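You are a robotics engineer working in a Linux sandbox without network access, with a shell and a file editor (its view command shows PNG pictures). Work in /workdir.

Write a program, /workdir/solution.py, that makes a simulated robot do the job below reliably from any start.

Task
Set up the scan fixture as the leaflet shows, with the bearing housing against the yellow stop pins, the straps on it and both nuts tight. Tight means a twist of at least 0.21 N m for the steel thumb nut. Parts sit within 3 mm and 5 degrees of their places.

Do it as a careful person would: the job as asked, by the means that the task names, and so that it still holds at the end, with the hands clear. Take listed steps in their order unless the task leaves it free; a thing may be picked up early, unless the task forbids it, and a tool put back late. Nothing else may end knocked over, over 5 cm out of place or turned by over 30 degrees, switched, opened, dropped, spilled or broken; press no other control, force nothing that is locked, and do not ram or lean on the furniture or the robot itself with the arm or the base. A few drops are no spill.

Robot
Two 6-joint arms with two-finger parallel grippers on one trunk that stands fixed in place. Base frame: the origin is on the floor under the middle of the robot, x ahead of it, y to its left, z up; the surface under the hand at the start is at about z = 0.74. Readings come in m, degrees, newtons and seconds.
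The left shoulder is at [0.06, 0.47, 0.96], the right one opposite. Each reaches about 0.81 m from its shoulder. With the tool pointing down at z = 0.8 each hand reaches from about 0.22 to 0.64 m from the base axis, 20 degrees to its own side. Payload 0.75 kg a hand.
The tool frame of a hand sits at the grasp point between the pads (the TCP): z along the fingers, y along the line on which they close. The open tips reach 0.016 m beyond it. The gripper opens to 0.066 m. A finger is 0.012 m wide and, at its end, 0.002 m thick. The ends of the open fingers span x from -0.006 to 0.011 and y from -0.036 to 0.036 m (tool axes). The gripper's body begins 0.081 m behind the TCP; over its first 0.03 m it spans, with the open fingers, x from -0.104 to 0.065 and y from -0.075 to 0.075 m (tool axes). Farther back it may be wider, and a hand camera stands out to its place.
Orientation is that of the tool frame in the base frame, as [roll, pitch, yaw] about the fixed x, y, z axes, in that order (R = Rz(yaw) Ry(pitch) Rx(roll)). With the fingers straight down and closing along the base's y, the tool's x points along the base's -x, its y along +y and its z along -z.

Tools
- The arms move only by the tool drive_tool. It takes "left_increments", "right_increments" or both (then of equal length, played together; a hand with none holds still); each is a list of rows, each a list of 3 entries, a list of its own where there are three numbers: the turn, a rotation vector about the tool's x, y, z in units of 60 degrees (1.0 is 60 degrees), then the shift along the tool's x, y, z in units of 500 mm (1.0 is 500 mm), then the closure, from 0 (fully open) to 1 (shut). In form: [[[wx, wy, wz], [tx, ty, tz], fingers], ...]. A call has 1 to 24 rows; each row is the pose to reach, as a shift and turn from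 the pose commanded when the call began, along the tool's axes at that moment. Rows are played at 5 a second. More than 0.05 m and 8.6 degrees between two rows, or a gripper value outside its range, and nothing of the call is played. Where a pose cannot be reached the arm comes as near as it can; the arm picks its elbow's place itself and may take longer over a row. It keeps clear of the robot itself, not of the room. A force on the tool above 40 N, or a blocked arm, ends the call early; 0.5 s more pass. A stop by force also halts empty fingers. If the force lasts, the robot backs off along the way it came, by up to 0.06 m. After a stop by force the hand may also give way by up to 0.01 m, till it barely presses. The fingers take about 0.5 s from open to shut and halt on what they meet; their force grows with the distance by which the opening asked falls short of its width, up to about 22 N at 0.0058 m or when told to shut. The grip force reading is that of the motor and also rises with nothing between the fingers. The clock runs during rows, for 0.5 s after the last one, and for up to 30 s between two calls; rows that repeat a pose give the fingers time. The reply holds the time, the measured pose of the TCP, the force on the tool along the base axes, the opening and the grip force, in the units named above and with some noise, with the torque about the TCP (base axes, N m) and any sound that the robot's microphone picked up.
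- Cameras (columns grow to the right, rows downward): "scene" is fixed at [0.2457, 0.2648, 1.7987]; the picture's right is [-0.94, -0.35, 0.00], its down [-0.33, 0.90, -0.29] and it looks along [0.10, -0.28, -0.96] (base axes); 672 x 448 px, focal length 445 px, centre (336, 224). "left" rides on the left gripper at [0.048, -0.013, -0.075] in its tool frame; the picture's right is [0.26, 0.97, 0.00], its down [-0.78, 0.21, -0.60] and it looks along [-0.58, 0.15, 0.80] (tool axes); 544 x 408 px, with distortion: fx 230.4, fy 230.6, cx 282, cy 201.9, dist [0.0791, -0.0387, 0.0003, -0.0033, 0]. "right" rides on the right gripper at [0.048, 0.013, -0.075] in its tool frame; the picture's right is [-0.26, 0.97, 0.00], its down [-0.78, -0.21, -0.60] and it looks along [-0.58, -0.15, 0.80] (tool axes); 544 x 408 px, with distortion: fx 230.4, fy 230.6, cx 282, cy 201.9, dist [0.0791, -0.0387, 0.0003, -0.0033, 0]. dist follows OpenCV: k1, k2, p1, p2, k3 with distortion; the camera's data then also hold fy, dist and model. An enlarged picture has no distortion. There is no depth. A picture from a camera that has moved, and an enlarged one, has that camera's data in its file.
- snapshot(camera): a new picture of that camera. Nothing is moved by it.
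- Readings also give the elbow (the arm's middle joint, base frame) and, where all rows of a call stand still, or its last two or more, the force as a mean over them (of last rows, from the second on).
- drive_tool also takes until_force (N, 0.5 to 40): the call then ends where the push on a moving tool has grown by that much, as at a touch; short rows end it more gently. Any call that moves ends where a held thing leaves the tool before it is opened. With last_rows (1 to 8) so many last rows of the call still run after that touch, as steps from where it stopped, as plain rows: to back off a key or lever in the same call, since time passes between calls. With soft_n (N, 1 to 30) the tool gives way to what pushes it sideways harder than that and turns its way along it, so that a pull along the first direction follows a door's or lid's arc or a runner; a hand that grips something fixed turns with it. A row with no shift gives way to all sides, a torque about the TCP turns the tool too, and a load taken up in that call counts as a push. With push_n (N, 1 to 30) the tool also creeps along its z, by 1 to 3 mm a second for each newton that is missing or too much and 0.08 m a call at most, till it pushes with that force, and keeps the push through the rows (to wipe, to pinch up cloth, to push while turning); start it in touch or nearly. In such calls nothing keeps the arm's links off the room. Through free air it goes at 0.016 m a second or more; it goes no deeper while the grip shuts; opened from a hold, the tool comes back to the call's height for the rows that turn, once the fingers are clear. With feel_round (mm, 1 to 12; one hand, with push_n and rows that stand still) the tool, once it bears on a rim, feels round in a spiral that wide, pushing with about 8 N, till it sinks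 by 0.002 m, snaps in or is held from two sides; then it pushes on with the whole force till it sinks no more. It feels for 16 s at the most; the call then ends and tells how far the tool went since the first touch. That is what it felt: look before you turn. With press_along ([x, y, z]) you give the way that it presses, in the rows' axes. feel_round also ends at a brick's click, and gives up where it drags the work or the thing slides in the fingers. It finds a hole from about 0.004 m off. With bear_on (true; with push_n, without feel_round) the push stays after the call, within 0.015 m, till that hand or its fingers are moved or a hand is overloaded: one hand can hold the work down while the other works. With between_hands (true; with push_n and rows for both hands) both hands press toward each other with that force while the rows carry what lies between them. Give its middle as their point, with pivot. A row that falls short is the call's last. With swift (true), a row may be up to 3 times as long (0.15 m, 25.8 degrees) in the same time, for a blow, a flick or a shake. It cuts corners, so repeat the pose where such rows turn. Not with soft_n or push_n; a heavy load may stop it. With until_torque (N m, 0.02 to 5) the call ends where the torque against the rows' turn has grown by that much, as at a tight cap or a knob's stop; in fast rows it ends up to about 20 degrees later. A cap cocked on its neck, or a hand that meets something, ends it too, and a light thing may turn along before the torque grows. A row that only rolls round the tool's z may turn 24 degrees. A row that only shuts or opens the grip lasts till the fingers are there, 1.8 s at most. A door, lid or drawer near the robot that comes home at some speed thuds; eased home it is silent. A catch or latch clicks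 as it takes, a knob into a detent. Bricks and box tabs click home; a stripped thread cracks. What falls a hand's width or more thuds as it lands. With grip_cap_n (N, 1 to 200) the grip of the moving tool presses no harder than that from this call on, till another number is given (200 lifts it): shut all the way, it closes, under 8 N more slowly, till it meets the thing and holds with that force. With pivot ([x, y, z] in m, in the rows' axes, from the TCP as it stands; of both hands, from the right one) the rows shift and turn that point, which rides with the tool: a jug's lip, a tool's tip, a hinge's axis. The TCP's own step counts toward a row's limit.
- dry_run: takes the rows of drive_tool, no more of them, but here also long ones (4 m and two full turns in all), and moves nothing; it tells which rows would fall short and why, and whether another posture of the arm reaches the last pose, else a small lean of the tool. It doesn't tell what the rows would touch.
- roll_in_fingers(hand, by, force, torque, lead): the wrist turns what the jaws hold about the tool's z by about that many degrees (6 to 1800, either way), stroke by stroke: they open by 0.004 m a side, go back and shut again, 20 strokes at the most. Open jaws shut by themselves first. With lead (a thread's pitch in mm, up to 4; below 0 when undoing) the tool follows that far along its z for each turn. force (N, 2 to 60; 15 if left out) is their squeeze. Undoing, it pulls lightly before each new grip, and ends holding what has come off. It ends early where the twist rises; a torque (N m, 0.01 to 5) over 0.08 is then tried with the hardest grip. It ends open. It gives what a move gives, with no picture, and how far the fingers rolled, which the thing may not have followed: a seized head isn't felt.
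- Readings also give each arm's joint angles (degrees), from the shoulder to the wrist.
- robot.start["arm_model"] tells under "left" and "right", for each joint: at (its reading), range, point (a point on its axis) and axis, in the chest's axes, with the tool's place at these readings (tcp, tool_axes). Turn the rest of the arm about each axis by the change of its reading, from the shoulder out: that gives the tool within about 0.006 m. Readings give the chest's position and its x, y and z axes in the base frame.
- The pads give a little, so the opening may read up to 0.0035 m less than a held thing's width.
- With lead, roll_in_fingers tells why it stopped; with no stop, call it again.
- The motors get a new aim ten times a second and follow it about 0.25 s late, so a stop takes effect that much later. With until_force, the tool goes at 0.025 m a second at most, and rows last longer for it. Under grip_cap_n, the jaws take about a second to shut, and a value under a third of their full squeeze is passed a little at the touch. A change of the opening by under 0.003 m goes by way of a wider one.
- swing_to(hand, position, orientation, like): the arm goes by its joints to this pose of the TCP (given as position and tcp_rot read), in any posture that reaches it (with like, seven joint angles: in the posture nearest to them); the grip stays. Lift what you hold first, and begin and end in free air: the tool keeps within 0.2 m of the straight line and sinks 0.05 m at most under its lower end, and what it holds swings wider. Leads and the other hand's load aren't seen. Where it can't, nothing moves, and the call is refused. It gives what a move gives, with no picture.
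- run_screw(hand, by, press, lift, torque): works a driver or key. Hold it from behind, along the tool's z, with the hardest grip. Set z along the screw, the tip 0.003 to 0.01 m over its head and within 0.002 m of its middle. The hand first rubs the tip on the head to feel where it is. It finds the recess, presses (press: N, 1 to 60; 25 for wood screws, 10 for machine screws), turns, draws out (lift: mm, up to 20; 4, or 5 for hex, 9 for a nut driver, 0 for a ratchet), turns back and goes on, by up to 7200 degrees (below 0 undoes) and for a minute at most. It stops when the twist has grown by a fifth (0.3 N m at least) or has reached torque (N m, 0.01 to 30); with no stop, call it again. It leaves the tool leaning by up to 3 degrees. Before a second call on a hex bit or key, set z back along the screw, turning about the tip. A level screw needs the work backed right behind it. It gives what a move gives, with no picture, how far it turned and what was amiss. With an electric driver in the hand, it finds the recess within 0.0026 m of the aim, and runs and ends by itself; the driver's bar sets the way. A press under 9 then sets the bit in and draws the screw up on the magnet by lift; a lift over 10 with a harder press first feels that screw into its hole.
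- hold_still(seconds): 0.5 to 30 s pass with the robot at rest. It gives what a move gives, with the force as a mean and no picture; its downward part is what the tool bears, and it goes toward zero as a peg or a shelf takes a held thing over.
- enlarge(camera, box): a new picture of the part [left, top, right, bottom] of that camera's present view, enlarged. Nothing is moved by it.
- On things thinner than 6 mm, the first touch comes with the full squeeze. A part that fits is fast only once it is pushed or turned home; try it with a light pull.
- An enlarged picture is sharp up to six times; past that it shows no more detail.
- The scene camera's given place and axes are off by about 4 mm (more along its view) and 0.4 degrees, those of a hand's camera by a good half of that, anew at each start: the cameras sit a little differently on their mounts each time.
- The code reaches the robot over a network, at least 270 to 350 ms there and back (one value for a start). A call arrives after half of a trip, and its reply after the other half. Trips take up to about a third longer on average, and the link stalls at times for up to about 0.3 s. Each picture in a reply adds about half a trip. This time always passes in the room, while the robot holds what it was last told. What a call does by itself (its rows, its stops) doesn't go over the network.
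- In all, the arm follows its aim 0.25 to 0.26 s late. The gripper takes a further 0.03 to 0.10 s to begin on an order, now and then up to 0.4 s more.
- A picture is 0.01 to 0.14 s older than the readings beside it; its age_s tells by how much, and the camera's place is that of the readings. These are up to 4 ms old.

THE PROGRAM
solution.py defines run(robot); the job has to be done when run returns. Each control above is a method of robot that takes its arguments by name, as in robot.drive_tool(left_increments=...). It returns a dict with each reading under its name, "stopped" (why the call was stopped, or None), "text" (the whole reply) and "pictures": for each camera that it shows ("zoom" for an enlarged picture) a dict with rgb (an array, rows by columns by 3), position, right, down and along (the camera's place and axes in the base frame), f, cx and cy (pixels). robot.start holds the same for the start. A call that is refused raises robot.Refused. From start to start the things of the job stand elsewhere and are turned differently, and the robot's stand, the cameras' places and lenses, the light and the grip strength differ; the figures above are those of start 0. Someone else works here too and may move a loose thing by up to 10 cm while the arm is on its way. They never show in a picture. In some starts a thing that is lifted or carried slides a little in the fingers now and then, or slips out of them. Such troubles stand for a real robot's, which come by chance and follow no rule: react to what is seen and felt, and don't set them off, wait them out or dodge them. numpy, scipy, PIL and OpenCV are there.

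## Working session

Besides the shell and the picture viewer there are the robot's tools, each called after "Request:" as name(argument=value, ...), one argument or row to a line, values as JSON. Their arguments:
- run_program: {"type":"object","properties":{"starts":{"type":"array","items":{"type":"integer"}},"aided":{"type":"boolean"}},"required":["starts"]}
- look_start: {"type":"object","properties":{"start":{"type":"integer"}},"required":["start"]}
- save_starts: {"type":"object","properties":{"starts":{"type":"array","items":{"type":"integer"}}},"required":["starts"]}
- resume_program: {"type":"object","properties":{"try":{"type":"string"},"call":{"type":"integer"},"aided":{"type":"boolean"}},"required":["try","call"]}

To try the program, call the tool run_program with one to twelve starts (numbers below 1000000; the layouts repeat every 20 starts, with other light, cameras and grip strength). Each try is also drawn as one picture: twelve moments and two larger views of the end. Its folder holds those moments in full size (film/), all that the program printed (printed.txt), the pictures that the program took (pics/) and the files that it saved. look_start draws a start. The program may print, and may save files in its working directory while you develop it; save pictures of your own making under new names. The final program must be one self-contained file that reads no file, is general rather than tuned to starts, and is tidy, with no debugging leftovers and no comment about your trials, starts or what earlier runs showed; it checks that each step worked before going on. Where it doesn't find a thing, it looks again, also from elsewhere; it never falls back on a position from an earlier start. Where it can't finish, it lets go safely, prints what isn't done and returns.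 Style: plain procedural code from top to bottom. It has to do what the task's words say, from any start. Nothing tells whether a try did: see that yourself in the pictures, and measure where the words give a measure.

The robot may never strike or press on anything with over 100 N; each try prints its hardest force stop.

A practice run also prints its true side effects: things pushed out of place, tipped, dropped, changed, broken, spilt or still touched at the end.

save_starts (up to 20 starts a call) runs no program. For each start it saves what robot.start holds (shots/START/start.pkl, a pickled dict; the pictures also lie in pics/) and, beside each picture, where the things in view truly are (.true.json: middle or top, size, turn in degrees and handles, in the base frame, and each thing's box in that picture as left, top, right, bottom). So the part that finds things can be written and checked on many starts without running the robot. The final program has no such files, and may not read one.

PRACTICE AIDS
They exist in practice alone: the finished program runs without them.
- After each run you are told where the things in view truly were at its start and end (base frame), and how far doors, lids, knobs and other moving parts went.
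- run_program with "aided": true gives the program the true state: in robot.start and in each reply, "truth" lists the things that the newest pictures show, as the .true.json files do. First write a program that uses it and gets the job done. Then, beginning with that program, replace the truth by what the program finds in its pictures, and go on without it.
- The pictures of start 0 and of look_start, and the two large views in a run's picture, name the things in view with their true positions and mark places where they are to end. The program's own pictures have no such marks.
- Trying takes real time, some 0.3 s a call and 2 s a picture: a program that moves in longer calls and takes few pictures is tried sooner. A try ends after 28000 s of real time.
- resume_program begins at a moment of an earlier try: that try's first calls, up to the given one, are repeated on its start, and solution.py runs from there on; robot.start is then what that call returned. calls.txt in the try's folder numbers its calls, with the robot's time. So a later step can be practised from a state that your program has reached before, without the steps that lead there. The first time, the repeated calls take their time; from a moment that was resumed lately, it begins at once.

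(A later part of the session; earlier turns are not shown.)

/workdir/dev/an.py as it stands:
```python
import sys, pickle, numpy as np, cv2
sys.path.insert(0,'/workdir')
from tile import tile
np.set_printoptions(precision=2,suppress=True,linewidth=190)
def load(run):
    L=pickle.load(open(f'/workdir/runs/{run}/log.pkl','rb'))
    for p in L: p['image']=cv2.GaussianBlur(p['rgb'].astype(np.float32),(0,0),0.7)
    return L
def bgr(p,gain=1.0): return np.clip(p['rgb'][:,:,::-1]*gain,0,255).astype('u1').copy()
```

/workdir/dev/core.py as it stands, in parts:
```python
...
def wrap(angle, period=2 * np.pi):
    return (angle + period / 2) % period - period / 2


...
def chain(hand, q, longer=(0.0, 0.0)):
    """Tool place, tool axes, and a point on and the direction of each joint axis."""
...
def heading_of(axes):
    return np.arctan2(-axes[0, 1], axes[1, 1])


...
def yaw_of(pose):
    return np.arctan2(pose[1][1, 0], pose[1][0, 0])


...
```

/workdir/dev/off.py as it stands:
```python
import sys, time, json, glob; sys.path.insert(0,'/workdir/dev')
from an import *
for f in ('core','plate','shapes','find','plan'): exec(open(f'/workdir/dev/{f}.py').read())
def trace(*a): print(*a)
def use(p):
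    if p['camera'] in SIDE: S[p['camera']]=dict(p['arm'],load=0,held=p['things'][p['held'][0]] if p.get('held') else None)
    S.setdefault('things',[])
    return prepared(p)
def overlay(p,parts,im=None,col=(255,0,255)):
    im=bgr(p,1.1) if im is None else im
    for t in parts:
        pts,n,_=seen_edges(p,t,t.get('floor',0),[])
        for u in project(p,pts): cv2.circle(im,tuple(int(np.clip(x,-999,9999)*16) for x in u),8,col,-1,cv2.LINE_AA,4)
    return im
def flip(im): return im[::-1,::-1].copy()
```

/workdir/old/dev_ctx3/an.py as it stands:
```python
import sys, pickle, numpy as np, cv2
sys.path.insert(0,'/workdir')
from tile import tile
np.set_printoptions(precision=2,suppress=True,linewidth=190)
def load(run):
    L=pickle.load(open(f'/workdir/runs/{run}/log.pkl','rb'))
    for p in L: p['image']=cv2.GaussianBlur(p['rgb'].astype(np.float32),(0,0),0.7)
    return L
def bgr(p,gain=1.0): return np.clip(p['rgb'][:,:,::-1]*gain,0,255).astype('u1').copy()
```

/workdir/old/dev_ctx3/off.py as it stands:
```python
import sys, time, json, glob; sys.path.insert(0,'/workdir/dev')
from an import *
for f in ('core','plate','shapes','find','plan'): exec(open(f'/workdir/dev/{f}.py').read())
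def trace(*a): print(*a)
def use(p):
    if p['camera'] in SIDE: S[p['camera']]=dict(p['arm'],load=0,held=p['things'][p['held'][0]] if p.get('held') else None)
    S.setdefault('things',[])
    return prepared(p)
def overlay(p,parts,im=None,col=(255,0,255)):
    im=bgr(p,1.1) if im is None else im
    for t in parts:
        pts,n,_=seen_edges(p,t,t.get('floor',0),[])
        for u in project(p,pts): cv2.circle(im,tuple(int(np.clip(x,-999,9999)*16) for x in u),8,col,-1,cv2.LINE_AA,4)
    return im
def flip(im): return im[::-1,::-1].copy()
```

```bash
cd /workdir
for s in 5 6 7 10 11 13 28 29 32 36; do echo "--- $s"; grep -h "TROUBLE\|DROPPED\|GIVEN\|not there\|no grip\|AGAIN\|stopped\|SOUND\|Error\|refused\|wall" runs/018_start$s/trace.txt | grep -v "stopped.*torque\|stopped.*twist" | cut -c1-170 | head -14; done
```

```text
--- 5
 857.5 SOUND heard: thud
 945.4 wall 1231.5199792385101 cpu 41.340266331
--- 6
 850.8 TROUBLE the housing does not come to lie against the pins
 880.2 SOUND heard: thud
 935.0 SOUND heard: thud
 981.5 SOUND heard: thud
1118.5 SOUND heard: thud
1184.9 wall 1526.3939366340637 cpu 59.457828282
--- 7
 683.4 not there housing
 953.4 TROUBLE the housing does not come to lie against the pins
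1697.3 wall 2259.1431155204773 cpu 85.998872346
--- 10
 877.8    SITS AGAIN [-0.68 -0.39  0.56] [-0.57  0.75 -7.24] 0.87
 951.4 not there nut
1543.2 wall 1991.820289850235 cpu 67.287536074
--- 11
 725.8 not there nut
1155.8    no grip [ 0.9  -1.16  4.04]
1259.7 wall 1652.7608058452606 cpu 67.588392423
--- 13
 861.0 TROUBLE the strap does not go in
 959.4 not there nut
1642.5 wall 2048.8776803016663 cpu 61.868114777
--- 28
1458.9 wall 1875.737843990326 cpu 59.266874996
--- 29
 896.2 not there strap
1472.8 wall 1941.2946469783783 cpu 67.91731937
--- 32
 615.6 not there housing
 640.1 stopped left stopped in row 5 (left hand): the force on the tool passed its limit at 40 N (the readings are from after the stop); the commanded pose is now the mea
1531.2 wall 2050.4995703697205 cpu 63.563010977
--- 36
 841.4 TROUBLE the housing does not come to lie against the pins
 857.7 not there strap
1618.5 TROUBLE the post does not go in
    stopped = send(hand, aims, closure, **options)
1949.2 wall 2877.3364884853363 cpu 64.715904606
```

```bash
cd /workdir; for s in 6 7; do echo "--- $s"; awk '/checkpoint 11 /{f=1} /checkpoint 12 /{f=0} f' runs/018_start$s/trace.txt | grep -v "miss\|found" | cut -c1-165 | awk '/hop/{n++; if(n>5) next} !/hop/{n=0} {print}' | head -42; done; for s in 5 10 11 13 28 29 32 36; do echo "--- $s $(grep -c hop runs/018_start$s/trace.txt) hops"; grep "   housing" runs/018_start$s/trace.txt | cut -c1-165; done
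```

```text
--- 6
 621.3 == checkpoint 11 (11, 'housing') call 314
 630.4 take left housing lean 30 at [645.38 238.76 739.97] moved [-0.05 -0.32  0.04] 0.69
 637.2    shut 45.3
 643.2    in hand [-0.95  0.98  1.39] [ 0.    0.63 -0.17] 0.56
 643.2    in hand [-1.16  0.95  1.48] [-0.04  0.7  -0.37] 0.56
 643.2    in hand [-1.39  0.98  1.64] [-0.08  0.65 -0.45] 0.59
 643.2    in hand [-2.48  0.85  2.03] [-0.13  1.07 -0.89] 0.55
 649.1    down [ 2.58 -1.9   2.24]
 653.4    hop [ 1.07 -2.05  1.99] -0.21 [-2.1   1.89 -1.81] [3.2, -3.6, 4.4]
 657.2    hop [ 0.85 -0.14  1.88] 0.25 [-1.42 -0.34 -1.77] [-3.9, 3.3, 4.2]
 661.0    hop [-0.62  0.77  2.23] -0.08 [-0.18 -1.12 -0.07] [-10.1, 11.1, 4.3]
 667.6 plate left [ 0.38 -0.37  0.42  0.21  0.15 -0.  ]
 671.8 plate left [-0.01 -0.51  0.04  0.08  0.11  0.04]
 671.8    housing [561.59  -0.36 793.71] 88.78 [-2.07  1.56 -0.37] 0.66 [([0.559, 0.0, 0.814], -91.0, 0)]
 680.0    shut 45.4
 683.5    hop [0.6  0.45 0.  ] 0.15 [-1.23 -0.99 -1.43] [-6.8, 7.0, 5.2]
 687.2    hop [ 0.89 -1.67 -0.12] -0.34 [-1.96  1.53 -1.5 ] [-0.8, 0.5, 5.0]
 691.1    hop [ 0.45  0.46 -0.  ] 0.36 [-0.92 -1.16 -1.43] [-8.1, 7.2, 4.1]
 694.7    hop [-0.11 -0.66 -0.13] -0.27 [-0.95  0.55 -0.57] [3.2, -2.6, 6.2]
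 698.4    hop [0.48 0.15 0.17] 0.22 [-1.16 -0.57 -1.48] [0.8, -1.9, 3.9]
 708.5 plate left [ 0.4  -0.9   0.48  0.24  0.15  0.02]
 712.7 plate left [-0.16 -0.45  0.38  0.06 -0.    0.02]
 712.7    housing [561.09   0.89 793.68] 88.56 [-1.7   0.46  0.31] 0.66 [([0.559, 0.001, 0.814], -91.0, 0)]
 720.7    shut 45.3
 724.2    hop [ 0.07 -0.66 -0.05] 0.26 [-0.7   0.13 -1.06] [-6.3, 7.6, 4.9]
 727.8    hop [ 0.39 -1.82 -0.05] -0.26 [-1.46  1.72 -1.1 ] [3.3, -3.9, 6.4]
 731.7    hop [ 0.86 -1.52  0.13] 0.25 [-1.58  1.31 -1.94] [-0.7, -0.9, 7.0]
 735.5    hop [-0.76  0.18 -0.04] -0.26 [-0.21 -0.37  0.15] [-8.7, 7.1, 5.1]
 739.3    hop [ 0.41 -0.13 -0.06] 0.12 [-1.27 -0.17 -1.44] [-5.1, 4.6, 4.9]
 753.4 plate left [ 0.68 -0.63  0.58  0.18  0.22 -0.02]
 757.5 plate left [ 0.18 -0.31  0.4   0.08  0.04  0.06]
 757.5    housing [563.84   0.35 793.7 ] 88.66 [-4.39  0.87 -2.52] 0.64 [([0.561, 0.001, 0.814], -91.0, 0)]
 765.6    shut 45.3
 769.6    hop [ 2.05 -0.21  0.39] 0.36 [-2.72 -0.38 -3.23] [0.7, 1.5, 6.8]
 773.5    hop [-0.2   0.52  0.42] -0.11 [-0.61 -0.97 -0.45] [-7.5, 9.0, 5.4]
 780.2 plate left [ 0.38 -0.74  0.39  0.19  0.11  0.01]
 784.5 plate left [ 0.14 -0.37  0.22  0.07  0.03  0.05]
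 784.5    housing [559.54   2.37 793.67] 89.51 [ 0.53 -1.63  1.22] 0.67 [([0.557, 0.003, 0.814], -91.0, 0)]
 792.7    shut 45.3
 796.2    hop [ 1.63 -0.74  0.11] 0.28 [-2.21  0.19 -2.61] [-7.3, 6.9, 4.9]
 800.1    hop [ 1.34 -0.82  0.41] -0.33 [-2.68  0.69 -2.23] [-1.9, 2.0, 5.6]
 804.0    hop [-0.2  -0.38  0.03] 0.2 [-0.36 -0.17 -0.64] [-8.5, 9.0, 4.5]
--- 7
 674.6 == checkpoint 11 (11, 'housing') call 348
 683.4 not there housing
 693.2 take left housing lean 30 at [589.59 249.84 739.99] moved [-0.28 -0.3   0.12] 0.67
 699.6    shut 45.5
 705.5    in hand [0.44 0.18 0.14] [-0.15  0.14 -1.22] 0.67
 705.5    in hand [0.42 0.2  0.13] [-0.14  0.18 -1.27] 0.67
 705.5    in hand [-3.71  0.43  1.82] [0.04 1.27 2.72] 0.5
 705.5    in hand [-3.66  0.33  1.74] [-0.02  1.34  8.88] 0.5
 711.4    down [ 2.51 -1.35  1.07]
 715.6    hop [ 2.19 -0.64  1.14] -0.09 [-3.15  0.4  -3.02] [-5.7, 5.1, 4.8]
 719.5    hop [1.29 0.14 0.94] 0.3 [-1.99 -0.63 -2.42] [-1.9, 4.0, 5.5]
 723.3    hop [ 0.18 -0.54  1.13] -0.21 [-1.27  0.42 -0.99] [-3.1, 2.9, 5.2]
 726.9    hop [ 0.42 -0.47  1.13] 0.06 [-1.42  0.21 -1.5 ] [4.3, -3.4, 6.4]
 730.8    hop [-0.51 -0.57  1.16] -0.25 [-0.49  0.43 -0.15] [-1.5, 1.9, 4.0]
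 748.5 plate left [-0.98  0.68 -1.25 -0.13 -0.32  0.05]
 752.6 plate left [ 0.02 -0.05  0.21  0.02  0.08  0.  ]
 752.6    housing [559.85   1.57 793.68] 89.71 [ 0.36 -0.97  0.76] 0.63 [([0.557, 0.002, 0.814], -90.0, 0)]
 763.6    shut 45.8
 767.0    hop [ 1.85 -0.41 -0.02] -0.04 [-2.75 -0.01 -2.7 ] [-1.4, 0.8, 5.0]
 770.9    hop [-0.47 -0.43  0.06] -0.06 [-0.38  0.05 -0.29] [-7.3, 8.4, 5.7]
 774.5    hop [ 0.21 -1.36  0.04] -0.11 [-1.24  1.16 -1.09] [-1.2, 2.1, 5.8]
 778.4    hop [-0.69 -0.91  0.24] 0.07 [-0.03  0.47 -0.14] [-5.0, 5.7, 4.5]
 782.2    hop [0.52 1.41 0.19] 0.19 [-1.06 -2.03 -1.33] [-9.0, 8.3, 4.8]
 799.8 plate left [ 0.51 -0.94  0.39  0.32  0.17  0.01]
 803.8 plate left [ 0.31  0.01  0.43  0.05  0.12 -0.  ]
 803.8    housing [560.87   2.22 793.67] 86.12 [-3.21  0.65  2.2 ] 0.58 [([0.558, 0.003, 0.814], -94.0, 0)]
 813.1    shut 45.6
 816.6    hop [ 2.02 -1.74  0.09] 0.22 [-2.81  1.38 -3.12] [-4.7, 5.5, 6.1]
 820.4    hop [ 0.33 -0.99  0.39] -0.3 [-1.56  0.92 -1.15] [3.4, -4.2, 7.1]
 824.2    hop [-0.3  -1.54 -0.09] -0.13 [-0.65  1.5  -0.47] [0.2, -1.2, 4.9]
 828.1    hop [ 0.79 -1.28 -0.13] 0.01 [-1.84  1.19 -1.86] [3.2, -4.3, 4.8]
 831.9    hop [-1.55  1.03 -0.18] 0.13 [ 0.86 -1.38  0.68] [-5.6, 6.0, 5.4]
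 853.8 plate left [-1.15  0.85 -0.92 -0.19 -0.3   0.01]
 857.9 plate left [ 0.67  0.22  0.35 -0.01  0.14 -0.03]
 857.9    housing [559.79   1.85 793.69] 90.85 [ 1.17 -2.06 -0.02] 0.58 [([0.558, 0.002, 0.814], -89.0, 0)]
 865.6    shut 45.3
 869.2    hop [ 1.33 -2.47 -0.14] -0.06 [-2.18  2.29 -2.1 ] [-2.4, 0.3, 5.5]
 873.1    hop [ 0.6  -1.87 -0.15] -0.07 [-1.51  1.84 -1.42] [1.0, -1.6, 6.3]
 876.9    hop [-0.08 -0.06 -0.26] 0.15 [-0.67 -0.27 -0.89] [-1.0, 1.9, 5.1]
 883.4 plate left [ 1.2  -1.05  0.99  0.33  0.32 -0.03]
 887.5 plate left [ 0.33 -0.38  0.52  0.1   0.12  0.05]
 887.5    housing [562.96  -0.26 793.64] 90.43 [-2.26  0.38 -2.86] 0.55 [([0.56, 0.0, 0.814], -90.0, 0)]
--- 5 3 hops
 636.1    housing [561.05   0.5  793.72] -0.15 [-0.75  0.   -0.55] 0.75 [([0.559, 0.001, 0.814], -90.0, 0)]
--- 10 11 hops
 703.6    housing [561.61   0.49 793.67] -0.44 [-1.51  0.2  -0.9 ] 0.71 [([0.559, 0.001, 0.814], -90.0, 0)]
 744.2    housing [560.14   1.11 793.69] -1.04 [-0.45  0.    0.99] 0.73 [([0.558, 0.001, 0.814], -91.0, 0)]
 776.3    housing [561.5    0.52 793.69] -0.05 [-1.14 -0.09 -1.07] 0.68 [([0.559, 0.001, 0.814], -90.0, 0)]
--- 11 2 hops
 579.2    housing [560.65   1.36 793.73] 0.37 [-0.   -1.21 -0.51] 0.67 [([0.558, 0.002, 0.814], -90.0, 0)]
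--- 13 4 hops
 647.5    housing [560.52   0.93 793.7 ] -0.11 [-0.2  -0.45 -0.04] 0.67 [([0.558, 0.002, 0.814], -90.0, 0)]
--- 28 24 hops
 681.3    housing [560.39   1.43 793.64] 88.93 [-0.73 -0.3   0.77] 0.68 [([0.558, 0.002, 0.814], -91.0, 0)]
 717.3    housing [560.45  -0.05 793.69] 88.86 [-0.86  1.22  0.72] 0.69 [([0.558, 0.0, 0.814], -91.0, 0)]
 757.0    housing [559.97   1.38 793.67] 86.51 [-2.07  1.31  2.8 ] 0.65 [([0.557, 0.002, 0.814], -94.0, 0)]
 787.3    housing [560.78   1.15 793.71] 90.3 [-0.18 -0.96 -0.6 ] 0.64 [([0.558, 0.001, 0.814], -90.0, 0)]
--- 29 24 hops
 697.7    housing [560.01   0.76 793.69] 90.47 [ 0.71 -0.69  0.05] 0.75 [([0.558, 0.001, 0.814], -90.0, 0)]
 759.5    housing [559.11   2.94 793.69] 89.4 [ 0.89 -2.12  1.74] 0.73 [([0.557, 0.003, 0.814], -91.0, 0)]
 797.5    housing [560.67   0.83 793.7 ] 89.37 [-0.7   0.    0.18] 0.72 [([0.558, 0.001, 0.814], -91.0, 0)]
--- 32 25 hops
 683.3    housing [560.21   0.83 793.64] 89.11 [-0.43  0.18  0.81] 0.69 [([0.558, 0.001, 0.814], -91.0, 0)]
 724.7    housing [559.16   1.14 793.67] 86.68 [-1.15  1.49  3.49] 0.63 [([0.557, 0.002, 0.814], -93.0, 0)]
 754.5    housing [560.81   1.25 793.69] 87.41 [-2.24  0.84  1.38] 0.62 [([0.558, 0.002, 0.814], -93.0, 0)]
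 791.8    housing [561.05   1.83 793.68] 87.17 [-2.64  0.4   1.32] 0.62 [([0.559, 0.002, 0.814], -93.0, 0)]
 838.9    housing [560.19   1.11 793.61] 89.56 [-0.09 -0.41  0.53] 0.66 [([0.558, 0.002, 0.814], -91.0, 0)]
--- 36 29 hops
 629.8    housing [562.84  -0.23 793.7 ] -0.31 [-2.66  0.83 -2.23] 0.7 [([0.56, 0.0, 0.814], -90.0, 0)]
 670.5    housing [561.52   2.12 793.7 ] -1.4 [-2.07 -0.81 -0.11] 0.69 [([0.559, 0.003, 0.814], -91.0, 0)]
 704.1    housing [560.49   1.62 793.72] -3.51 [-2.59  1.05  2.31] 0.71 [([0.558, 0.002, 0.814], -94.0, 0)]
 749.4    housing [560.23   2.4  793.7 ] -0.68 [-0.28 -1.53  0.67] 0.71 [([0.558, 0.003, 0.814], -91.0, 0)]
 777.3    housing [560.54   0.55 793.72] -2.68 [-2.07  1.61  1.66] 0.69 [([0.558, 0.001, 0.814], -93.0, 0)]
 829.2    housing [560.67   1.19 793.73] -3.58 [-2.85  1.52  2.15] 0.69 [([0.558, 0.002, 0.814], -94.0, 0)]
```

```bash
cd /workdir; cat > /tmp/a.py <<'E'
exec(open('/workdir/dev/off.py').read())
ims=[]
for s in (7,36):
    L=[p for p in load(f'018_start{s}') if p['tag']=='housing' and p['camera']=='left']
    held=[p for p in L if p['held']]
    i=[k for k,p in enumerate(L) if p['held']][0]
    ims+=[flip(bgr(L[i-1],1.2)),flip(bgr(L[i],1.2)),flip(bgr(L[i+1],1.2))]
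cv2.imwrite('/tmp/h.png',np.vstack([np.hstack(ims[:3]),np.hstack(ims[3:])]))
import pickle
for run in sorted(glob.glob('/workdir/runs/018_*')+glob.glob('/workdir/runs/012_*')):
    try: C=pickle.load(open(run+'/calls.pkl','rb')); K=pickle.load(open(run+'/ckpt.pkl','rb'))
    except Exception: continue
    k=[c for c in K if c['label'][1]=='housing']
    if not k: continue
    h=[t for t in k[0]['state']['things'] if t['kind']=='housing'][0]
    c=[c for c in C if c['t']>k[0]['t'] and c['hand']=='left' and 0.035<c['opening']<0.05]
    if not c: continue
    R=chain('left',c[0]['q'])[1]
    print(run[-11:],'rel heading %.0f'%np.degrees(wrap(heading_of(R)-yaw_of(h['pose']),np.pi/2)),'lean %.0f'%np.degrees(np.arccos(-R[2,2])),[round(x['opening']*1000,1) for x in c[:12:2]])
E
python /tmp/a.py
```

```text
Traceback (most recent call last):
  File "/tmp/a.py", line 8, in <module>
    cv2.imwrite('/tmp/h.png',np.vstack([np.hstack(ims[:3]),np.hstack(ims[3:])]))
                                        ~~~~~~~~~^^^^^^^^^
ValueError: all the input array dimensions except for the concatenation axis must match exactly, but along dimension 0, the array at index 0 has size 410 and the array at index 2 has size 408
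```

View /tmp/h.png

```text
The path /tmp/h.png does not exist. Please provide a valid path.
```

```bash
cd /workdir; ls dev runs | head -150; wc -l dev/*.py
```

```text
dev:
act.py
an.py
build.sh
core.py
e1.py
e2.py
e3.py
e4.py
e5.py
e6.py
e7.py
e8.py
e9.py
find.py
fingerfit.py
kin.py
mock.py
off.py
plan.py
plantest.py
plate.py
plate0.py
shapes.py
trace.py
vis0.py

runs:
002_start0
003_start3
004_start0
005_start12
005_start6
005_start8
006_start17
006_start6
007_start17
007_start6
008_start6
009_start0
009_start1
009_start12
009_start15
009_start18
009_start2
009_start3
009_start5
009_start8
009_start9
010_start0
010_start1
010_start2
011_start0
011_start1
012_start0
012_start10
012_start11
012_start13
012_start14
012_start2
012_start4
012_start7
013_start0
014_start0
015_start0
016_start0
017_start0
018_start1
018_start10
018_start11
018_start13
018_start28
018_start29
018_start3
018_start32
018_start36
018_start5
018_start6
018_start7
   532 dev/act.py
     9 dev/an.py
   316 dev/core.py
    48 dev/e1.py
    61 dev/e2.py
    55 dev/e3.py
    31 dev/e4.py
    27 dev/e5.py
    21 dev/e6.py
    11 dev/e7.py
    28 dev/e8.py
    47 dev/e9.py
   200 dev/find.py
    50 dev/fingerfit.py
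    42 dev/kin.py
    60 dev/mock.py
    15 dev/off.py
   206 dev/plan.py
    21 dev/plantest.py
   230 dev/plate.py
    83 dev/plate0.py
   149 dev/shapes.py
    61 dev/trace.py
    25 dev/vis0.py
  2328 total
```

```bash
cd /workdir; cat dev/core.py
```

```text
"""Sets up scan fixture 4 (bearing housing) as its leaflet shows.

All places are in the world frame: the base frame, shifted so that the middle of the hole plate lies at PLATE.
Each hand camera is calibrated against the plate, which gives the true pose of the hand from the joint readings.
"""
import functools
import itertools

import cv2
import numpy as np
from scipy.optimize import least_squares
from scipy.spatial.transform import Rotation

# ---------------------------------------------------------------- the robot

SIDE = {'left': 1.0, 'right': -1.0}
OTHER = {'left': 'right', 'right': 'left'}
UPPER_ARM = np.array([0.05955, 0.0, 0.3])
FOREARM = 0.3
HAND = 0.1997
STRETCH = 0.603
FULL_OPENING = 0.066
UP = np.array([0.0, 0.0, 1.0])
SOFTNESS = np.radians([0.2, 0.145, 0.17, 0.5, 0.78, 3.0])

# Arm errors: joint zeros, base shift, base tilt, camera shift, camera turn, link lengths, give under gravity.
ERROR_PRIOR = np.r_[np.radians([1, 1, 1, 3, 3, 4]), [0.01] * 3, [0.002] * 2, [0.004] * 3, [0.004] * 3,
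                    [0.002] * 2, np.radians([0.03, 0.1, 0.3, 0.3])]

S = {}


class Trouble(Exception):
    """A step did not work."""


class Dropped(Trouble):
    """The part has left the fingers."""


def rot(vector):
    return cv2.Rodrigues(np.asarray(vector, float))[0]


def rotvec(matrix):
    return Rotation.from_matrix(matrix).as_rotvec()


def about_y(angle):
    c, s = np.cos(angle), np.sin(angle)
    return np.array([[c, 0, s], [0, 1, 0], [-s, 0, c]])


def about_z(angle):
    c, s = np.cos(angle), np.sin(angle)
    return np.array([[c, -s, 0], [s, c, 0], [0, 0, 1]])


def unit(vector):
    return vector / (np.linalg.norm(vector, axis=-1, keepdims=True) + 1e-12)


def wrap(angle, period=2 * np.pi):
    return (angle + period / 2) % period - period / 2


def shoulder(hand):
    return np.array([0.06, 0.47 * SIDE[hand], 0.96])


def bearing(hand, point):
    return np.arctan2(point[1] - shoulder(hand)[1], point[0] - shoulder(hand)[0])


def tool_axes(heading, lean):
    """Fingers down, then leaning towards the heading; the jaws close level and across it."""
    return about_z(heading) @ about_y(np.pi - lean)


def chain(hand, q, longer=(0.0, 0.0)):
    """Tool place, tool axes, and a point on and the direction of each joint axis."""
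    m = -SIDE[hand]
    r1 = about_z(m * q[0])
    r2 = r1 @ about_y(q[1])
    r3 = r2 @ about_y(q[2])
    r5 = r3 @ about_z(m * q[3]) @ about_y(q[4])
    r6 = r5 @ about_z(m * q[5])
    top = shoulder(hand)
    elbow = top + r2 @ UPPER_ARM + r2[:, 2] * longer[0]
    wrist = elbow + r3[:, 2] * (FOREARM + longer[1])
    points = np.array([top, top, elbow, wrist, wrist, wrist])
    axes = np.array([m * UP, r2[:, 1], r3[:, 1], m * r3[:, 2], r5[:, 1], m * r6[:, 2]])
    return wrist + r6[:, 2] * HAND, r6, points, axes


def nominal_joints(hand, place, axes):
    m = -SIDE[hand]
    w = place - axes[:, 2] * HAND - shoulder(hand)
    heading = np.arctan2(w[1], w[0])
    upper = np.linalg.norm(UPPER_ARM)
    crank = np.arctan2(UPPER_ARM[0], UPPER_ARM[2])
    bend = np.arccos(np.clip((w @ w - upper ** 2 - FOREARM ** 2) / (2 * upper * FOREARM), -1, 0.995))
    lift = np.arctan2(np.hypot(w[0], w[1]), w[2]) - np.arctan2(FOREARM * np.sin(bend), upper + FOREARM * np.cos(bend))
    wrist = (about_z(heading) @ about_y(lift + bend)).T @ axes
    return np.array([m * heading, lift - crank, bend + crank, m * np.arctan2(wrist[1, 2], wrist[0, 2]),
                     np.arccos(np.clip(wrist[2, 2], -1, 1)), m * np.arctan2(wrist[2, 1], -wrist[2, 0])])


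def gravity_torques(hand, q):
    place, axes, points, joint_axes = chain(hand, q)
    masses = np.array([0.8, 0.85, 0.85, S[hand]['load']])
    centres = np.array([(points[0] + points[2]) / 2, (points[2] + points[3]) / 2,
                        points[3] + axes @ [-0.015, 0, 0.085], place + axes[:, 2] * 0.008])
    carried = masses * (np.array([1, 2, 5, 5]) >= np.arange(6)[:, None])
    moment = carried @ centres - carried.sum(1)[:, None] * points
    return 9.81 * (moment[:, 0] * joint_axes[:, 1] - moment[:, 1] * joint_axes[:, 0])


def camera_pose(hand, q, errors=None, torques=None):
    """True pose of the hand camera at these joint readings."""
    e = S[hand]['errors'] if errors is None else errors
    torques = gravity_torques(hand, q) if torques is None else torques
    place, axes = chain(hand, q + e[:6] + np.r_[0, e[19:23], 0] * torques, e[17:19])[:2]
    tilt = rot([e[9], e[10], 0])
    mount = S[hand]['seen_mount']
    place = place + axes @ (mount[0] + e[11:14]) - shoulder(hand)
    return shoulder(hand) + e[6:9] + tilt @ place, tilt @ axes @ rot(e[14:17]) @ mount[1]


def tool_pose(hand, q=None):
    """True pose of the tool at these joint readings, or as it stands."""
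    place, axes = camera_pose(hand, S[hand]['q'] if q is None else q)
    seen = S[hand]['seen_mount']
    axes = axes @ seen[1].T
    return place - axes @ seen[0], axes


def joints_for(hand, place, axes):
    """The joint readings at which the tool truly has this pose."""
    q = nominal_joints(hand, place, axes)
    for _ in range(4):
        is_place, is_axes = tool_pose(hand, q)
        read_place, read_axes = chain(hand, q)[:2]
        q = nominal_joints(hand, read_place + place - is_place, axes @ is_axes.T @ read_axes)
    return q


def take_readings(reply):
    """Joint angles, sharpened with the finer reading of the tool's pose."""
    S['reply'] = reply
    for hand in SIDE:
        q = np.radians(np.delete(reply[hand + '_joint angles'], 2))
        place, axes, points, joint_axes = chain(hand, q)
        read_axes = Rotation.from_euler('xyz', reply[hand + '_tcp_rot'], degrees=True).as_matrix()
        weight = np.repeat([10.0, 1.0], 3)
        jacobian = np.hstack([np.cross(joint_axes, place - points), joint_axes]).T * weight[:, None]
        miss = np.r_[reply[hand + '_position'] - place, rotvec(read_axes @ axes.T)] * weight
        S[hand]['q'] = q + np.linalg.solve(jacobian.T @ jacobian + np.eye(6), jacobian.T @ miss)
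        S[hand]['opening'] = reply[hand + '_opening']


# ---------------------------------------------------------------- moving

def droop(hand, q):
    """How far each joint hangs from its aim, and how much more it trails because of friction."""
    g = gravity_torques(hand, q)
    hang = np.radians([0, 0.1, -0.09, 0, -0.1, 0]) + SOFTNESS * g
    drag = np.radians([0.27, 0, 0, 0.08, 0.02, 0.25] + np.array([0, 0.098, 0.1, 0.3, 0.3, 0]) * np.abs(g))
    return hang + S[hand]['bias'], drag


def send(hand, aims, closure=None, **options):
    """Plays joint aims as rows, in as many calls as they need. Returns why it was stopped, if it was."""
    arm = S[hand]
    if closure is not None:
        arm['closure'] = float(np.clip(closure, 0, 1))
    poses = [chain(hand, arm['aim'])[:2]]
    joints = [arm['aim']]
    for aim in aims:
        last, new = joints[-1], chain(hand, aim)
        if np.array_equal(aim[:5], last[:5]):
            parts = int(abs(aim[5] - last[5]) / np.radians(20)) + 1
        else:
            parts = int(max(np.linalg.norm(new[0] - poses[-1][0]) / 0.045, np.abs(aim - last).max() / np.radians(30),
                            np.linalg.norm(rotvec(new[1] @ poses[-1][1].T)) / np.radians(8))) + 1
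        joints += [last + (aim - last) * k / parts for k in range(1, parts + 1)]
        poses += [chain(hand, q)[:2] for q in joints[-parts:]]
    for first in range(0, len(poses) - 1, 24):
        place, axes = poses[first]
        rows = [np.round([np.degrees(rotvec(axes.T @ r)) / 60, axes.T @ (p - place) / 0.5], 7).tolist() + [arm['closure']]
                for p, r in poses[first + 1:first + 25]]
        reply = S['robot'].drive_tool(**{hand + '_increments': rows}, **options)
        take_readings(reply)
        arm['aim'] = joints[first + len(rows)]
        trace_call(hand)
        if reply['stopped']:
            trace('stopped', hand, reply['stopped'])
            arm['aim'], arm['synced'] = arm['q'] - droop(hand, arm['q'])[0], False
        if arm['held'] and (arm['opening'] < 0.006 or 'left the tool' in (reply['stopped'] or '')):
            raise Dropped('the %s slipped out of the fingers' % arm['held']['kind'])
        if reply['stopped']:
            return reply['stopped']
    return None


def follow(hand, path, closure=None, rest=1, learn=0.0, force=None, **options):
    """Leads the joints along a path of readings, aiming past their droop and friction.

    It ends with the friction slack, or pressing with the given force."""
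    aims, last, push = [], S[hand]['q'], np.zeros(6)
    for q in path:
        hang, drag = droop(hand, q)
        push = np.clip(push + (q - last) / np.radians(0.12), -1, 1)
        aims.append(q - hang + push * drag)
        last = q
    if force is None:
        aims += [aims[-1]] * rest + [q - hang + 0.4 * push * drag]
    else:
        place, _, points, axes = chain(hand, q)
        aims += [aims[-1] + SOFTNESS * (np.cross(axes, place - points) @ force) * share for share in (0.3, 0.6, 1, 1)]
    stopped = send(hand, aims, closure, **options)
    if learn and not stopped:
        S[hand]['bias'] = np.clip(S[hand]['bias'] + learn * np.clip(S[hand]['q'] - q, -0.01, 0.01), -0.012, 0.012)
    return stopped


def heading_of(axes):
    return np.arctan2(-axes[0, 1], axes[1, 1])


def stretch(hand, pose):
    """How far the wrist is from the shoulder."""
    return np.linalg.norm(pose[0] - pose[1][:, 2] * HAND - shoulder(hand))


def within_reach(hand, pose):
    """The pose, drawn towards the shoulder as far as the arm needs it."""
    wrist = pose[0] - pose[1][:, 2] * HAND - shoulder(hand)
    excess = np.hypot(*wrist[:2]) - np.sqrt(STRETCH ** 2 - wrist[2] ** 2)
    return pose[0] - unit(wrist * [1, 1, 0]) * max(excess, 0), pose[1]


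def upright(place, yaw=0.0):
    return np.array(place, float), about_z(yaw)


def yaw_of(pose):
    return np.arctan2(pose[1][1, 0], pose[1][0, 0])


def stands(pose):
    return bool(pose[1][2, 2] > 0.97)


def raised(pose, height):
    return pose[0] + UP * height, pose[1]


def line(hand, start, end, step=0.03):
    """Joint readings along the straight way between two true poses."""
    headings = [bearing(hand, place) + wrap(heading_of(axes) - bearing(hand, place)) for place, axes in (start, end)]
    first, last = about_z(-headings[0]) @ start[1], about_z(-headings[1]) @ end[1]
    tilt, swing = rotvec(first.T @ last), headings[1] - headings[0]
    count = int(max(np.linalg.norm(end[0] - start[0]) / step, np.linalg.norm([*tilt, swing]) / np.radians(7))) + 1
    poses = [(start[0] + (end[0] - start[0]) * share, about_z(headings[0] + swing * share) @ first @ rot(tilt * share))
             for share in np.arange(1, count + 1) / count]
    return [joints_for(hand, *within_reach(hand, pose)) for pose in poses]


def way(hand, *legs):
    """Joint readings along straight legs from where the tool is; each leg is a pose and a step length."""
    path, last = [], tool_pose(hand)
    for pose, step in legs:
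        path += line(hand, last, pose, step)
        last = pose
    return path


def move(hand, pose, step=0.02, **options):
    return follow(hand, way(hand, (pose, step)), **options)


def synchronise(hand):
    """Makes the arm's aim known again; the hand must be in free air."""
    arm = S[hand]
    if arm['synced']:
        return
    aim = arm['q'] - droop(hand, arm['q'])[0]
    place, axes = chain(hand, aim)[:2]
    try:
        take_readings(S['robot'].swing_to(hand=hand, position=place.tolist(),
                                          orientation=Rotation.from_matrix(axes).as_euler('xyz', degrees=True).tolist()))
    except S['robot'].Refused as refusal:
        trace('swing refused', refusal)
        return
    arm['aim'], arm['synced'] = aim, True


def set_opening(hand, width, **options):
    send(hand, [S[hand]['aim']] * 2, 1 - width / FULL_OPENING, **options)


def begin(robot):
    S.clear()
    S.update(robot=robot, things=[], blocks=[], rack_holes=[], doubted=np.zeros(3), lost_at=PLATE)
    for hand in SIDE:
        S[hand] = dict(errors=np.zeros(len(ERROR_PRIOR)), bias=np.zeros(6), closure=0.0, synced=False, views=[],
                       load=0.0, held=None, home=False)
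    take_readings(robot.start)
    for hand, arm in ((hand, S[hand]) for hand in SIDE):
        place, axes = chain(hand, arm['q'])[:2]
        camera = given_pose(robot.start['pictures'][hand])
        arm['mount'] = arm['seen_mount'] = (axes.T @ (camera[0] - place), axes.T @ camera[1])
        arm['aim'] = arm['q'] - droop(hand, arm['q'])[0]
        arm['lens'] = {key: value for key, value in robot.start['pictures'][hand].items() if key != 'rgb'}
```

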